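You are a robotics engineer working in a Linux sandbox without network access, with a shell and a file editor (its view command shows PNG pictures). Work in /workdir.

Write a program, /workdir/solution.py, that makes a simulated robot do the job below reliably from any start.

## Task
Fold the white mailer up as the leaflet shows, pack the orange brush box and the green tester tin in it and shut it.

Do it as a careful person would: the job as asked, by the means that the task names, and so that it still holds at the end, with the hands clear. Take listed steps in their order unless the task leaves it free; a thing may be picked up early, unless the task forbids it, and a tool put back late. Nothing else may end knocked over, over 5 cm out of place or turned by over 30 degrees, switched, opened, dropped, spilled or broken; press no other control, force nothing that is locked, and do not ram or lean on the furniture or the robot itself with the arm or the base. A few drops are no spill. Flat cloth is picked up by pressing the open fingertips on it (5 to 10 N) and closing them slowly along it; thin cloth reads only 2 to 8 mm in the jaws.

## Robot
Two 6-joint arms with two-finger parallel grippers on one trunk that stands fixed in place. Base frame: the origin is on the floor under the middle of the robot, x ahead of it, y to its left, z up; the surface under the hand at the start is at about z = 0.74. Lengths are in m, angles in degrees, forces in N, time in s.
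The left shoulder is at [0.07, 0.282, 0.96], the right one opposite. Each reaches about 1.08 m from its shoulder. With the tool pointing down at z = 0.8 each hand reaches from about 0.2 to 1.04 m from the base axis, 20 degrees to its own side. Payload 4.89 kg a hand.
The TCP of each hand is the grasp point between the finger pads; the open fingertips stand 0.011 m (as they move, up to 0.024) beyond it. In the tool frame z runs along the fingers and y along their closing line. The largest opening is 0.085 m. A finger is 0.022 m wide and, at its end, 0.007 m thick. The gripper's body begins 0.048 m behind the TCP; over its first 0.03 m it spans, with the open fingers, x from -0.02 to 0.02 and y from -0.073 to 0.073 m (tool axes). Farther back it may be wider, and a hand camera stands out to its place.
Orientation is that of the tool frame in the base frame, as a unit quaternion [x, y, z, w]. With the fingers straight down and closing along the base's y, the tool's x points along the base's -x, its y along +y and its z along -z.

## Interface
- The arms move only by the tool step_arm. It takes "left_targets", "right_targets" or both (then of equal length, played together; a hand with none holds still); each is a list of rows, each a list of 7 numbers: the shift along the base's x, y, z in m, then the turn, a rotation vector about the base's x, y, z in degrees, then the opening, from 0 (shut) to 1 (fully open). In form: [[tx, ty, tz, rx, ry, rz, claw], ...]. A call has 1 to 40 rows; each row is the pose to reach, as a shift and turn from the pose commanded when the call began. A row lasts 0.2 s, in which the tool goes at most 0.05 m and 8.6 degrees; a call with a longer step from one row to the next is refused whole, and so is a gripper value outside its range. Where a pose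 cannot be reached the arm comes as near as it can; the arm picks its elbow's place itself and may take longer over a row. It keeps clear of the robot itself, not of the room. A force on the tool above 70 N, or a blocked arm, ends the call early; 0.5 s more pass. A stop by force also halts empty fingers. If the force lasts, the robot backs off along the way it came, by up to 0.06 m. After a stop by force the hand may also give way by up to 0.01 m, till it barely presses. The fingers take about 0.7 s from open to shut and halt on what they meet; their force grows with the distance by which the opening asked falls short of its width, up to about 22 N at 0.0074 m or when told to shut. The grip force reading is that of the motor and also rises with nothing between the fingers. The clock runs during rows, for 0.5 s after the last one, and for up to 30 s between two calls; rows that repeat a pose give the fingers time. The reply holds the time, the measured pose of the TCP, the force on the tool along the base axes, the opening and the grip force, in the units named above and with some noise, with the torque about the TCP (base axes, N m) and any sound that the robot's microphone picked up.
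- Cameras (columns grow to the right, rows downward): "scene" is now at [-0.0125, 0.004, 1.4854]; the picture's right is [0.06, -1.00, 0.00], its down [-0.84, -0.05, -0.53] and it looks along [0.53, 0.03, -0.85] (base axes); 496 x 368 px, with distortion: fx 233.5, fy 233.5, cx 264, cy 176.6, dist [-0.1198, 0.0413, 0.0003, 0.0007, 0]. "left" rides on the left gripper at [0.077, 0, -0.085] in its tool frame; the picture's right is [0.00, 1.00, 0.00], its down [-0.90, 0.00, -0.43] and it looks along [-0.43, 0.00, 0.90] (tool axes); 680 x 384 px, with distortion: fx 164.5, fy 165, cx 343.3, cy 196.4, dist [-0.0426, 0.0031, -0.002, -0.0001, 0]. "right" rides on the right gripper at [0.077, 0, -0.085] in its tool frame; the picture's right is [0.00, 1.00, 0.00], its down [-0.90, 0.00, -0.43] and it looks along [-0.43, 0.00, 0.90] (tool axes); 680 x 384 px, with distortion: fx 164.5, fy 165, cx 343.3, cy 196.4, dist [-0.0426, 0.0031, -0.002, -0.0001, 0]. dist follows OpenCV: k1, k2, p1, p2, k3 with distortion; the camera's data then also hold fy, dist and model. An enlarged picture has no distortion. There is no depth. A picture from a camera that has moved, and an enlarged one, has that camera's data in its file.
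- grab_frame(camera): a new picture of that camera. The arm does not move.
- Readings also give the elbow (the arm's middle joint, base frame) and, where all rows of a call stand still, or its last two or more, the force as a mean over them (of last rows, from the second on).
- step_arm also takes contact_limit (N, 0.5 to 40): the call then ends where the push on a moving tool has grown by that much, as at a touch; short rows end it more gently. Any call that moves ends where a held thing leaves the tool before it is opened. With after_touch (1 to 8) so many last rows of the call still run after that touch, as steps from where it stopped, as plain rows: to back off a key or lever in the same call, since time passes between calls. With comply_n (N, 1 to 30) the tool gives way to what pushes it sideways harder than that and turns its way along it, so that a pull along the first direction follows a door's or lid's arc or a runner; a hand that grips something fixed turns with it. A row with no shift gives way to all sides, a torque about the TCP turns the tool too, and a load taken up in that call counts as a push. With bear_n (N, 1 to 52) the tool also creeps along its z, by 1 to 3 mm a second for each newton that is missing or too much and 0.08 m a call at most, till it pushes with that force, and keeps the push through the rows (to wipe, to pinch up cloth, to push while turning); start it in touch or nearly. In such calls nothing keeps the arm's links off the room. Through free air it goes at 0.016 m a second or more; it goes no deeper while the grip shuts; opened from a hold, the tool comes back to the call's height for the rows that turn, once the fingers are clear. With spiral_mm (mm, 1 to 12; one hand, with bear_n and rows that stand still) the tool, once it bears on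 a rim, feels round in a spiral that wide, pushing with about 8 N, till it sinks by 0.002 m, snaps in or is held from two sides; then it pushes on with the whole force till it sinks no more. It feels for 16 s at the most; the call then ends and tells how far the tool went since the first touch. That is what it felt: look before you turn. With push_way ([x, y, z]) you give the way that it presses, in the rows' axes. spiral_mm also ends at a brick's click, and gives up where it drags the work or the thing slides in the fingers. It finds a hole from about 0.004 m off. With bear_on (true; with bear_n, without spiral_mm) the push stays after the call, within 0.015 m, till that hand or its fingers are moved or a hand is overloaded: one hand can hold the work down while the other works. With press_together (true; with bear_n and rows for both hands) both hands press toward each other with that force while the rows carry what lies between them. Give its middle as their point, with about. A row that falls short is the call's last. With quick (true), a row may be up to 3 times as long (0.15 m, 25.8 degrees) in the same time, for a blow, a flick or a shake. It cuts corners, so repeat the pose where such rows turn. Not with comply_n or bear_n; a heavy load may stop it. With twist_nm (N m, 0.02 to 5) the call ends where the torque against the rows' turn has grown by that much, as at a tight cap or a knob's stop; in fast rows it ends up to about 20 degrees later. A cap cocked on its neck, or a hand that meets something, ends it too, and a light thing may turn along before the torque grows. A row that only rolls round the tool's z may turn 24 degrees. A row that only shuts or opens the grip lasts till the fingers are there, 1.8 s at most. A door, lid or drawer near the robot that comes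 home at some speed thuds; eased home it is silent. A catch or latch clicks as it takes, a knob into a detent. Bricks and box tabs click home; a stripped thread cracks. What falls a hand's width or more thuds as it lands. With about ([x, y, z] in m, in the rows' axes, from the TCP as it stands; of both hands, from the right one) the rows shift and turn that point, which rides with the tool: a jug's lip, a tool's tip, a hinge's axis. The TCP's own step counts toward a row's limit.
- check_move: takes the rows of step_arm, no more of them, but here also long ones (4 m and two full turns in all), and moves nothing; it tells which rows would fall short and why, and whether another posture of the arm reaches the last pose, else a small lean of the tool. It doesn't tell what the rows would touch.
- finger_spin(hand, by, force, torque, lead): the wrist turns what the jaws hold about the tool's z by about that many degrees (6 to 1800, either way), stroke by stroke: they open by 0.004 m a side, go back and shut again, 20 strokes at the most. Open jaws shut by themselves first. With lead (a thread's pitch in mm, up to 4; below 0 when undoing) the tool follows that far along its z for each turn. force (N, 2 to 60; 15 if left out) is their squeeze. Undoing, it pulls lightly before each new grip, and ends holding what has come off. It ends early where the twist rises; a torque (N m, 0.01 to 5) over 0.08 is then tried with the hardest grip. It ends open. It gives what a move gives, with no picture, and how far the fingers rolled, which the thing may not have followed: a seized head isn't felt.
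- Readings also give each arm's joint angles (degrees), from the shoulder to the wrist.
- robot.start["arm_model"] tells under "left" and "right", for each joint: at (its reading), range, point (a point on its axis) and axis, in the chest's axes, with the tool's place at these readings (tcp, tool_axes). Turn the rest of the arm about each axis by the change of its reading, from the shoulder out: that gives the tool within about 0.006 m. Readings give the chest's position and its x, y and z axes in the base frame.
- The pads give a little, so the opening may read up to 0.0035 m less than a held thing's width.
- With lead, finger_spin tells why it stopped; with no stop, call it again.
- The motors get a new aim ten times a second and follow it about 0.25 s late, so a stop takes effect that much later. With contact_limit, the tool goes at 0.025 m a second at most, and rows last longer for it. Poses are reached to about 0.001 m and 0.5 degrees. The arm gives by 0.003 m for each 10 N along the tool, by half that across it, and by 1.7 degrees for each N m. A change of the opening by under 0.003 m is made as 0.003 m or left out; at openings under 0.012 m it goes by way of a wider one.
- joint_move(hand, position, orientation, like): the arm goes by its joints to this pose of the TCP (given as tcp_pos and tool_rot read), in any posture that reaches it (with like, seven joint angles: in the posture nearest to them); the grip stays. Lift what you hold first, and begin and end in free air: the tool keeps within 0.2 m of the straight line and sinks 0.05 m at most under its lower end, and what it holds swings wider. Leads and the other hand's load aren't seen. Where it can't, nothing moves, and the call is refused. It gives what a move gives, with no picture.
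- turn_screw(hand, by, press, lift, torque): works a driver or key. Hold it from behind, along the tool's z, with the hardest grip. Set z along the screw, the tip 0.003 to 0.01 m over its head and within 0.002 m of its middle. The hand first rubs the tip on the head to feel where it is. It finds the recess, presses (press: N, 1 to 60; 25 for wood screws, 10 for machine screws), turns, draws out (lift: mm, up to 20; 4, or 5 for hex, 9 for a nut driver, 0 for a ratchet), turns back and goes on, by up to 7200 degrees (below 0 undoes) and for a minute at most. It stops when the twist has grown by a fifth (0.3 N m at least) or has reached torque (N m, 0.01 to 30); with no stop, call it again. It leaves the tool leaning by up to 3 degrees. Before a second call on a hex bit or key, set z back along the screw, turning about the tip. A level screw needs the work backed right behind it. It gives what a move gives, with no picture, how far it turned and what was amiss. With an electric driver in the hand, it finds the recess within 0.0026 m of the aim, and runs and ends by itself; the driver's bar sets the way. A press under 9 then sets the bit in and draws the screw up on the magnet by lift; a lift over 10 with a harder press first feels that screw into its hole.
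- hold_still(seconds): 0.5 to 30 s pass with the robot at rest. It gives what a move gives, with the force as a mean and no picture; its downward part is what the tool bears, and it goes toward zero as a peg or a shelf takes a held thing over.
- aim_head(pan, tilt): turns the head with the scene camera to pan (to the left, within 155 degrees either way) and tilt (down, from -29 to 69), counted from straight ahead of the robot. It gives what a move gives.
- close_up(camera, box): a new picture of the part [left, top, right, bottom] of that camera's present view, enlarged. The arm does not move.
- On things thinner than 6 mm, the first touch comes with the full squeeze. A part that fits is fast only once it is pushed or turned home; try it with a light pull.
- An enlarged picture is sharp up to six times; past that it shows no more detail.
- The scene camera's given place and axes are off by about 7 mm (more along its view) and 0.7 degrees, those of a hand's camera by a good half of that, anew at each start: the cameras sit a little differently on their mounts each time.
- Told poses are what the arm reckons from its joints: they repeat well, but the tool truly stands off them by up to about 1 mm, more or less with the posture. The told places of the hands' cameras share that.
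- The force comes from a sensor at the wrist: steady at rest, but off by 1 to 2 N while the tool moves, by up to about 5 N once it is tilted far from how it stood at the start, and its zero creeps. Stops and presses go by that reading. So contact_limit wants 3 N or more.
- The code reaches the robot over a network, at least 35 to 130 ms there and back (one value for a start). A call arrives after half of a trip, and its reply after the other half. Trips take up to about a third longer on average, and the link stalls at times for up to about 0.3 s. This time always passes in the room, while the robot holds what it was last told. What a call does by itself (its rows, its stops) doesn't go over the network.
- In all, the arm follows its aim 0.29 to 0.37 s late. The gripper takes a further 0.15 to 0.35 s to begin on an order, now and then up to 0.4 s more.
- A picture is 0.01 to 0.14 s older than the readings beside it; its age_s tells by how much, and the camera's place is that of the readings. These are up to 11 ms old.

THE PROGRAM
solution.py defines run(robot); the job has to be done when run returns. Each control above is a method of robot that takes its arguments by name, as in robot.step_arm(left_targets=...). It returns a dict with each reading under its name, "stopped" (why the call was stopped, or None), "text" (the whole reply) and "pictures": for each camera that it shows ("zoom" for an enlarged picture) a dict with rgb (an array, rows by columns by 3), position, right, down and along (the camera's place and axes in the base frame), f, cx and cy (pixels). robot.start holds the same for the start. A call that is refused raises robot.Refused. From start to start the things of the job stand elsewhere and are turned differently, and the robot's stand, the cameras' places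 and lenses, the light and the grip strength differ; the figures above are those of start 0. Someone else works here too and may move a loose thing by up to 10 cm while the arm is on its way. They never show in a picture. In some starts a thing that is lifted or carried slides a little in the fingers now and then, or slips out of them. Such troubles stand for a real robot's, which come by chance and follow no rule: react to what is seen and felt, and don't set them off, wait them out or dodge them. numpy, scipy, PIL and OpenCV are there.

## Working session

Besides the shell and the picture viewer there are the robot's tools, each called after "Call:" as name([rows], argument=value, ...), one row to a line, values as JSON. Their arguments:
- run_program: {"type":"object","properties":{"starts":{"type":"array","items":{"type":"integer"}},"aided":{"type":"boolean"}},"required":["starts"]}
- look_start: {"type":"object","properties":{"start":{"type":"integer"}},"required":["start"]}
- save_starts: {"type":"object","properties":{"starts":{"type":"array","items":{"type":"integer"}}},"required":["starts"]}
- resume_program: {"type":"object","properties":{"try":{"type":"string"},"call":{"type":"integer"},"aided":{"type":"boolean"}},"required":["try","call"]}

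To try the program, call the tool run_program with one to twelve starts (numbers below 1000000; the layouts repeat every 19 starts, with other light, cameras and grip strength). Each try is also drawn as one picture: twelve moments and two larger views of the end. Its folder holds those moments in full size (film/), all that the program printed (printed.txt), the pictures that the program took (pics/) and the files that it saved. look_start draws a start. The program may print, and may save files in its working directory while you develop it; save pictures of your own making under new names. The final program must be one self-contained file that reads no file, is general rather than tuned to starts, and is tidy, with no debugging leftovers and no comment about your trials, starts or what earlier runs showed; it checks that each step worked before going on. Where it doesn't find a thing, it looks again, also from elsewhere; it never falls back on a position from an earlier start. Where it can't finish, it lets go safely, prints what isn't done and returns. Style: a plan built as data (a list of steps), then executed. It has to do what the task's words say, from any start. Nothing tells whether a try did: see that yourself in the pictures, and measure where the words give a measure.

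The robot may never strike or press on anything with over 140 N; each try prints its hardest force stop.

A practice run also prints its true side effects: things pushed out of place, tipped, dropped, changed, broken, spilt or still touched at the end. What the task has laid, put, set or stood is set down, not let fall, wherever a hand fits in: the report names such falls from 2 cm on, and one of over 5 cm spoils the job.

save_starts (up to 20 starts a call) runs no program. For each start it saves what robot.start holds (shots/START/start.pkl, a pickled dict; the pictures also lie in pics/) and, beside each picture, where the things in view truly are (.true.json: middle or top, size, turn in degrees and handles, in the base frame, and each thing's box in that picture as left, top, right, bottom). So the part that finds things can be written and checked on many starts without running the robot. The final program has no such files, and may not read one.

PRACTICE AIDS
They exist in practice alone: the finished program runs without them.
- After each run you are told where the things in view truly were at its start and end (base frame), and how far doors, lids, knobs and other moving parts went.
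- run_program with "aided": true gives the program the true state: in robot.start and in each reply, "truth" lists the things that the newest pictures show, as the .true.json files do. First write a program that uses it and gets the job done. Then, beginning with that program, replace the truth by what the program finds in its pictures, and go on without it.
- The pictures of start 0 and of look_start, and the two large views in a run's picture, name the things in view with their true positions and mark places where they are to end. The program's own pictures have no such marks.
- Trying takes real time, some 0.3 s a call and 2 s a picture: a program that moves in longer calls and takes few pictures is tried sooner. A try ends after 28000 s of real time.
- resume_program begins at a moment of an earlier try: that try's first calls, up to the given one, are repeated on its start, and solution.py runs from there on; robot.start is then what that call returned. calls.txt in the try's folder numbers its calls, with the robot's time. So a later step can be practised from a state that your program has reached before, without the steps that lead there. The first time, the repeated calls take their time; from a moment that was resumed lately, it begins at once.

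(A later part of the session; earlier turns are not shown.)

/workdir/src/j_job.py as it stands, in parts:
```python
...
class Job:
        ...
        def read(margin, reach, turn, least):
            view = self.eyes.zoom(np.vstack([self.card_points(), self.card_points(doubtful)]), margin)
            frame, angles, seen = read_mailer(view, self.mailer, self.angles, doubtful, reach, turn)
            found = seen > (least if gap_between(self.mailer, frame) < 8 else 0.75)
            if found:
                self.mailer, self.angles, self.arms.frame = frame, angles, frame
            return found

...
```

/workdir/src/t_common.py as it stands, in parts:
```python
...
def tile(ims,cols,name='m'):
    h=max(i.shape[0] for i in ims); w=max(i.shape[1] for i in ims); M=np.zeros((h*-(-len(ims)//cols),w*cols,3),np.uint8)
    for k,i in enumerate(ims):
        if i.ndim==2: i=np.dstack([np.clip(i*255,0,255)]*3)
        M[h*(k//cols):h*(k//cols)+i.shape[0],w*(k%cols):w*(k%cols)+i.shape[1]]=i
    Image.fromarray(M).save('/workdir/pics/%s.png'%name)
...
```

Call:
run_program(starts=[101,110], aided=true)

```text
start 101: the program ran to its end; ended at 216 s after 105 calls; force stops 0; side effects: none; picture: runs/068_start101/film.png
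truly, at the start (base frame, m): white mailer middle [0.351, 0.038, 0.741], turned -86.0 degrees; orange brush box middle [0.438, -0.25, 0.748], turned 80.0 degrees; white mailer inside top [0.355, 0.038, 0.742], turned -86.0 degrees; green tester tin middle [0.539, 0.246, 0.748], turned -96.0 degrees; white mailer left lid wing middle [0.506, 0.145, 0.741], turned to 0.0 degrees (shut 90.0, open 0.0); mailer leaflet middle [0.747, -0.08, 0.873], turned -106.0 degrees; white mailer left back ear middle [0.423, 0.149, 0.741], turned to 0.0 degrees (shut 90.0, open 0.0); white mailer lid middle [0.511, 0.047, 0.741], turned to -0.0 degrees (shut 90.0, open 0.0); white mailer tuck flap middle [0.587, 0.052, 0.741], turned to -0.0 degrees (shut 90.0, open 0.0); white mailer left wall top middle [0.342, 0.18, 0.741], turned to 0.0 degrees (shut 90.0, open 0.0); white mailer left inner wall middle [0.341, 0.208, 0.741], turned to 0.0 degrees (shut 90.0, open 0.0); white mailer back wall middle [0.432, 0.043, 0.741], turned to -0.0 degrees (shut 90.0, open 0.0); white mailer left outer wall middle [0.344, 0.15, 0.741], turned to -0.0 degrees (shut 90.0, open 0.0); grey outer cup middle [0.525, -0.435, 0.772], turned -90.0 degrees; white mailer right lid wing middle [0.519, -0.05, 0.741], turned to 0.0 degrees (shut 90.0, open 0.0); white cup liner middle [0.435, -0.43, 0.769], turned -90.0 degrees
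truly, at the end (base frame, m): white mailer middle [0.353, 0.038, 0.741], turned -86.0 degrees; orange brush box middle [0.401, -0.344, 0.748], turned -10.0 degrees; white mailer inside top [0.357, 0.038, 0.742], turned -86.0 degrees; green tester tin middle [0.577, 0.246, 0.748], turned -97.0 degrees; white cup liner middle [0.435, -0.43, 0.769], turned -90.0 degrees; grey outer cup middle [0.525, -0.435, 0.772], turned -90.0 degrees; green strainer middle [0.345, -0.435, 0.751], turned -90.0 degrees; yellow cup lid middle [0.355, -0.51, 0.758], turned -90.0 degrees; needle spring middle [0.35, -0.585, 0.758], turned -90.0 degrees; black cup collar middle [0.575, -0.53, 0.748], turned 90.0 degrees; paint needle middle [0.35, -0.635, 0.775], turned -90.0 degrees; parts block middle [0.35, -0.64, 0.748], turned -90.0 degrees; white mailer left inner wall middle [0.341, 0.208, 0.741], turned to -0.0 degrees (shut 90.0, open 0.0); white mailer left wall top middle [0.343, 0.18, 0.741], turned to -0.0 degrees (shut 90.0, open 0.0); white mailer left back ear middle [0.424, 0.15, 0.741], turned to 0.1 degrees (shut 90.0, open 0.0); white mailer left outer wall middle [0.345, 0.15, 0.741], turned to 0.0 degrees (shut 90.0, open 0.0)
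truly, parts that move: white mailer left lid wing turns from 90 (shut) to 0 (open) degrees: 0 at the start, 0 to 0 on the way, 0 at the end; white mailer left back ear turns from 90 (shut) to 0 (open) degrees: 0 at the start, 0 to 0.1 on the way, 0.1 at the end; white mailer lid turns from 90 (shut) to 0 (open) degrees: -0 at the start, -0 to -0 on the way, -0 at the end; white mailer tuck flap turns from 90 (shut) to 0 (open) degrees: -0 at the start, -0 to -0 on the way, -0 at the end; white mailer left wall top turns from 90 (shut) to 0 (open) degrees: 0 at the start, 0 to 0 on the way, -0 at the end; white mailer left inner wall turns from 90 (shut) to 0 (open) degrees: 0 at the start, 0 to 0 on the way, -0 at the end; white mailer back wall turns from 90 (shut) to 0 (open) degrees: -0 at the start, -0 to 0.1 on the way, 0 at the end; white mailer left outer wall turns from 90 (shut) to 0 (open) degrees: -0 at the start, -0 to -0 on the way, 0 at the end
last step 1 True

start 110: the program ran to its end; ended at 173 s after 82 calls; force stops 0; side effects: none; picture: runs/068_start110/film.png
truly, at the start (base frame, m): white mailer middle [0.334, 0.035, 0.741], turned -64.0 degrees; orange brush box middle [0.507, -0.184, 0.748], turned 86.0 degrees; white mailer inside top [0.338, 0.037, 0.742], turned -64.0 degrees; green tester tin middle [0.337, 0.3, 0.748], turned 174.0 degrees; mailer leaflet middle [0.717, -0.016, 0.873], turned -94.0 degrees; grey outer cup middle [0.475, -0.385, 0.772], turned -90.0 degrees; white mailer right lid wing middle [0.522, 0.02, 0.741], turned to 0.0 degrees (shut 90.0, open 0.0); white mailer right inner wall middle [0.41, -0.118, 0.741], turned to 0.0 degrees (shut 90.0, open 0.0); white mailer right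 back ear middle [0.452, -0.025, 0.741], turned to 0.0 degrees (shut 90.0, open 0.0); white mailer right wall top middle [0.398, -0.092, 0.741], turned to 0.0 degrees (shut 90.0, open 0.0); black cup collar middle [0.525, -0.48, 0.748], turned 90.0 degrees; white mailer tuck flap middle [0.546, 0.14, 0.741], turned to -0.0 degrees (shut 90.0, open 0.0); white cup liner middle [0.385, -0.38, 0.769], turned -90.0 degrees; white mailer right outer wall middle [0.385, -0.066, 0.741], turned to -0.0 degrees (shut 90.0, open 0.0); white mailer left lid wing middle [0.436, 0.194, 0.741], turned to 0.0 degrees (shut 90.0, open 0.0); spray gun leaflet middle [0.694, -0.59, 0.873], turned -90.0 degrees
truly, at the end (base frame, m): white mailer middle [0.336, 0.036, 0.741], turned -63.0 degrees; orange brush box middle [0.507, -0.184, 0.748], turned 86.0 degrees; white mailer inside top [0.34, 0.038, 0.742], turned -63.0 degrees; green tester tin middle [0.721, 0.297, 0.748], turned 176.0 degrees; white cup liner middle [0.385, -0.38, 0.769], turned -90.0 degrees; grey outer cup middle [0.475, -0.385, 0.772], turned -90.0 degrees; yellow cup lid middle [0.305, -0.46, 0.758], turned -90.0 degrees; black cup collar middle [0.525, -0.48, 0.748], turned 90.0 degrees; green strainer middle [0.295, -0.385, 0.751], turned -90.0 degrees; needle spring middle [0.3, -0.535, 0.758], turned -90.0 degrees; paint needle middle [0.3, -0.585, 0.775], turned -90.0 degrees; parts block middle [0.3, -0.59, 0.748], turned -90.0 degrees; white mailer left lid wing middle [0.437, 0.195, 0.741], turned to 0.0 degrees (shut 90.0, open 0.0); spray gun leaflet middle [0.694, -0.59, 0.873], turned -90.0 degrees; white mailer left back ear middle [0.359, 0.166, 0.741], turned to 0.1 degrees (shut 90.0,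 open 0.0); white mailer left inner wall middle [0.259, 0.189, 0.741], turned to -0.0 degrees (shut 90.0, open 0.0)
truly, parts that move: white mailer right lid wing turns from 90 (shut) to 0 (open) degrees: 0 at the start, 0 to 0 on the way, -0 at the end; white mailer right inner wall turns from 90 (shut) to 0 (open) degrees: 0 at the start, 0 to 0 on the way, -0 at the end; white mailer right back ear turns from 90 (shut) to 0 (open) degrees: 0 at the start, 0 to 0 on the way, 0 at the end; white mailer right wall top turns from 90 (shut) to 0 (open) degrees: 0 at the start, 0 to 0 on the way, -0 at the end; white mailer tuck flap turns from 90 (shut) to 0 (open) degrees: -0 at the start, -0 to -0 on the way, -0 at the end; white mailer right outer wall turns from 90 (shut) to 0 (open) degrees: -0 at the start, -0 to -0 on the way, 0 at the end; white mailer left lid wing turns from 90 (shut) to 0 (open) degrees: 0 at the start, 0 to 0 on the way, 0 at the end; white mailer left back ear turns from 90 (shut) to 0 (open) degrees: 0 at the start, 0 to 0.1 on the way, 0.1 at the end
last step 1 True
```

```bash
cd /workdir/runs; cp ../dev/final_067.py ../solution.py; for d in 068_*; do echo == $d; cut -c1-150 $d/log.txt; grep -E "pick_up|park|set_down|retrace|let_go|release" $d/trace.txt | cut -c1-112 | sed 's/ o \[[^]]*\]//' | head -34; done
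```

```text
== 068_start101
  find6 orang find [ 1.4 20.2  0.   0.2]
  find7 orang find [ 0.2 20.8  0.   0.2]
  find8 green find [-4.  15.3  0.5  0. ]
  find9 green find [-3.9 15.9  0.5  0. ]
  blank [351.1  37.8 -86.4] z 739.8 A [392.  56. -90.] C [464.  24. -90.]
0 #36 56s find the mailer and the  ok F1@32 
  set down [-1.1 -0.1  3.5] [ 0.7 -0.1  1.5]
  find55 green seen_from [4.2 4.  0.5 0. ]
raise the front wall: the green tester tin has been moved
  look59 [0.1 0.1 0.1] moved 0  | front 0/None
  find61 orang find [-0.1  4.2 -0.2  0.1]
  set down [0.4 0.2 6.3] [0.1 0.9 0.9]
  look104 [0.1 0.2 0. ] moved 2  | front 88/None
1 #104 212s raise the front wall ok F8@96 
END Linner -0 Ltop -0 Lbe 0 Louter 0 Lwing 0 Lfe 0 back 0 lid -0 Rbe 0 Router 0 front 0 Rwing -0 Rtop -0 Rinner -0 Rfe 0 flap -0 real 301
42 70 r 1 [-0.1  0.9 40.2] 62.0 F [-0.7 -0.2  0.3]  pick_up:1441 travel:224
43 71 r 1 [ 0.4 -0.9 21.8] 62.0 F [-0.3 -0.3  0.9]  pick_up:1444 travel:224
44 73 r 5 [-0.   0.8  3.8] 62.0 F [-0.  -0.3  0.3]  park:1487 pick_up:1445
45 76 r 5 [-0.1  0.7  4.1] 33.3 F [-0.2  0.1 -0.5]  pick_up:1447 grasp:233
46 77 r 3 [ 0.1  0.4 29.4] 33.3 F [-0.5  0.4 -0.2]  park:1487 pick_up:1449
48 78 r 1 [ 0.1  0.6 29.4] 33.3 F [-0.3  0.1 -0.5]  clear_way:1506 park:1489
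49 83 r 18 [-0.8 -0.4 29.2] 33.3 F [ 0.1 -0.7  0. ]  clear_way:1506 park:1491
50 84 r 1 [-0.9 -0.4 29.3] 33.3 F [-0.  -0.4 -0.1]  clear_way:1506 park:1492
51 86 r 8 [-1.1 -0.1  3.5] 33.3 F [-0.7 -0.   1.5] STOP park:1493 set_down:1463
52 88 r 4 [-1.  -0.5  3. ] 56.0 F [0.2 0.1 0.7]  spy_release:1994 release:244
56 97 l 9 [-28.5  50.7 135.4] 81.3 F [0.4 0.4 0.4]  run:2017 let_go:1838
65 112 l 1 [-0.5  0.5 42.2] 81.3 F [-0.6  0.1  0.9]  pick_up:1441 travel:224
66 112 l 1 [-0.5 -0.4 25.9] 81.3 F [-0.5  0.1  0.5]  pick_up:1444 travel:224
67 114 l 5 [ 0.3 -0.4  6.3] 81.3 F [-0.6  0.   1. ]  park:1487 pick_up:1445
68 117 l 5 [ 0.3 -0.1  6.2] 54.0 F [-0.5  0.   0.4]  pick_up:1447 grasp:233
69 118 l 3 [ 0.1  0.1 31.7] 54.0 F [-0.7 -0.4  0.1]  park:1487 pick_up:1449
70 119 l 1 [ 0.1  0.1 31.6] 54.0 F [-0.7 -0.2  0.1]  clear_way:1506 park:1489
71 122 l 8 [ 0.4 -0.  31.7] 54.0 F [-0.6 -0.4  0.5]  clear_way:1506 park:1491
72 123 l 1 [ 0.4 -0.2 31.5] 54.0 F [-0.9 -0.6  0.2]  clear_way:1506 park:1492
73 125 l 8 [0.4 0.2 6.3] 54.0 F [-0.9  0.1  0.9] STOP park:1493 set_down:1463
74 127 l 4 [ 0.7 -0.1  4.8] 76.5 F [-0.4 -0.3  0.7]  spy_release:1994 release:244
== 068_start110
  find6 orang find [-9.6  9.7  0.   1.4]
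  find7 orang find [-10.8   9.8   0.    1.2]
  find8 green find [-14.8  -0.5   0.5   0. ]
  find9 green find [-14.4  -0.2   0.5   0. ]
  blank [335.   35.5 -63.8] z 739.9 A [360. 224. -90.] C [456. 176. -95.]
0 #36 54s find the mailer and the  ok F1@32 
  set down [0.1 0.8 5.5] [ 0.2 -0.7  0.5]
  look81 [ 0.5 -0.1 -0.5] moved 2  | front 87/None
1 #81 169s raise the front wall ok F8@73 
END Lwing 0 Lbe 0 Linner -0 Ltop -0 lid -0 back 0 Louter 0 flap -0 Lfe 0 Rbe 0 Router 0 Rwing 0 Rtop -0 front 0 Rinner -0 Rfe 0 real 249
42 67 l 1 [-0.1  0.1 42.4] 81.3 F [ 0.8  0.2 -0.1]  pick_up:1441 travel:224
43 68 l 1 [-0.  -0.2 25.3] 81.3 F [ 0.5 -0.  -0.5]  pick_up:1444 travel:224
44 70 l 5 [0.2 0.2 6.5] 81.3 F [ 0.4 -0.2 -0.2]  park:1487 pick_up:1445
45 72 l 5 [0.2 0.3 6.6] 53.7 F [ 0.5 -0.1 -0.5]  pick_up:1447 grasp:233
46 73 l 3 [ 0.4  0.  32.4] 53.7 F [ 0.8 -0.3 -0.7]  park:1487 pick_up:1449
47 74 l 1 [ 0.4  0.2 32.4] 53.7 F [ 0.6  0.2 -0.4]  clear_way:1506 park:1489
48 80 l 26 [ 0.5  0.3 32.3] 53.2 F [ 0.5 -0.3 -1.1]  clear_way:1506 park:1491
49 81 l 1 [ 0.5  0.3 32.3] 53.2 F [ 0.6 -0.3 -1.1]  clear_way:1506 park:1492
50 84 l 8 [0.1 0.8 5.5] 53.2 F [0.7 0.2 0.5] STOP park:1493 set_down:1463
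51 86 l 4 [0.2 0.3 5.2] 75.9 F [ 0.5 -0.8  0.1]  spy_release:1994 release:244
```

```bash
cd /workdir/runs; for d in 067_start110 067_start101; do sed -n '37,80p' $d/calls.txt | awk '{printf "%s:%s%s ", $1,$2,($4=="step_arm"?"":"-"substr($4,1,5))}'; echo; ls $d/pics | grep png | sort -n | sed -n '20,42p' | tr '\n' ' '; echo; ls $d/film | tr '\n' ' '; echo; done
```

```text
37:61.2-close 38:61.8-close 39:62.0-close 40:66.7 41:66.7-grab_ 42:67.9 43:68.8 44:70.5 45:73.0 46:74.3 47:74.3-grab_ 48:75.4 49:79.3 50:80.3 51:82.8 52:84.3 53:87.4 54:91.2 55:91.2-grab_ 56:92.2 57:93.2 58:94.9 59:97.3 60:98.6 61:99.6 62:105.9 63:106.8 64:108.2 65:109.3 66:117.1 67:118.6 68:121.2 69:124.3 70:124.3-close 71:128.9-close 72:129.6-close 73:129.8-close 74:133.7 75:133.7-grab_ 76:134.8 77:135.7 78:137.4 79:139.8 80:141.3 
042_zoom.png 044_zoom.png 045_scene.png 046_zoom.png 047_zoom.png 048_zoom.png 051_right.png 058_right.png 068_left.png 088_zoom.png 089_zoom.png 090_zoom.png 091_zoom.png 094_left.png 110_zoom.png 143_zoom.png 144_zoom.png 145_zoom.png 146_zoom.png 148_zoom.png 163_zoom.png 164_zoom.png 165_zoom.png 
00_0s.png 01_22s.png 02_67s.png 03_106s.png 04_161s.png 05_235s.png 06_379s.png 07_535s.png 08_660s.png 09_772s.png 10_957s.png 11_1080s.png 
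37:65.4-close 38:66.0-close 39:66.3-close 40:70.8 41:70.9-grab_ 42:72.1 43:73.1 44:75.1 45:77.6 46:79.0 47:79.1-grab_ 48:80.3 49:83.8 50:85.0 51:87.6 52:89.6 53:89.7-close 54:93.6-close 55:94.1-close 56:94.4-close 57:97.9 58:98.0-grab_ 59:99.2 60:100.2 61:102.1 62:104.5 63:105.9 64:106.1-grab_ 65:107.3 66:110.1 67:111.1 68:113.5 69:115.1 70:118.2 71:122.0 72:122.2-grab_ 73:123.3 74:124.3 75:126.1 76:128.6 77:130.0 78:131.0 79:132.4 80:133.4 
042_zoom.png 044_zoom.png 045_scene.png 046_zoom.png 047_zoom.png 048_zoom.png 051_right.png 058_right.png 066_zoom.png 067_zoom.png 068_zoom.png 069_zoom.png 072_right.png 079_right.png 089_left.png 105_zoom.png 139_zoom.png 140_zoom.png 141_zoom.png 142_zoom.png 144_zoom.png 156_zoom.png 157_zoom.png 
00_0s.png 01_23s.png 02_71s.png 03_110s.png 04_157s.png 05_236s.png 06_376s.png 07_521s.png 08_641s.png 09_751s.png 10_931s.png 11_1057s.png 
```

```bash
cd /workdir/src; python3 - <<'E'
exec(open('t_common.py').read())
L=lambda r,n: cv2.resize(np.array(Image.open('/workdir/runs/067_start%d/%s.png'%(r,n)).convert('RGB')),(480,320),interpolation=cv2.INTER_AREA)
tile([L(101,'pics/058_right'),L(101,'pics/066_zoom'),L(101,'pics/072_right'),L(110,'film/03_106s'),L(110,'pics/088_zoom'),L(110,'pics/094_left')],3)
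E
```

```text
(no output)
```

View /workdir/pics/m.png

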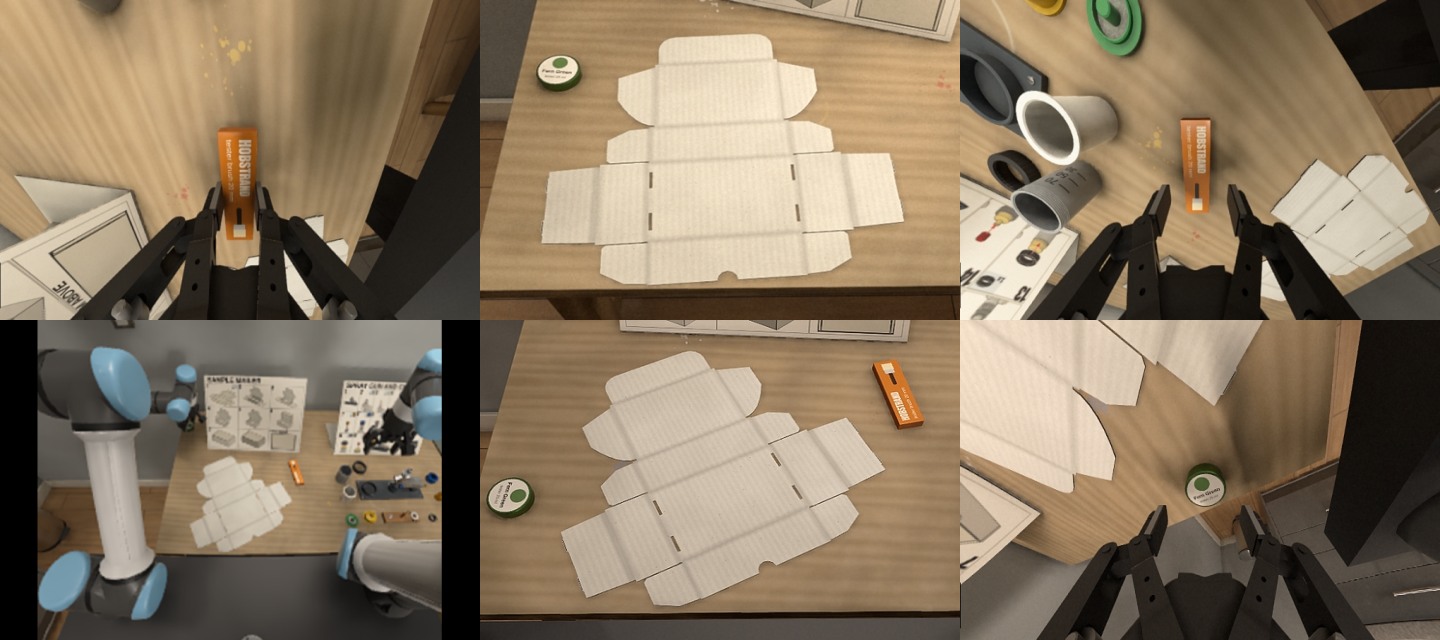

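```bash
cd /workdir; cmp solution.py dev/final_067.py && cmp solution.py runs/067_start100/solution.py && echo same
```

```text
same
```

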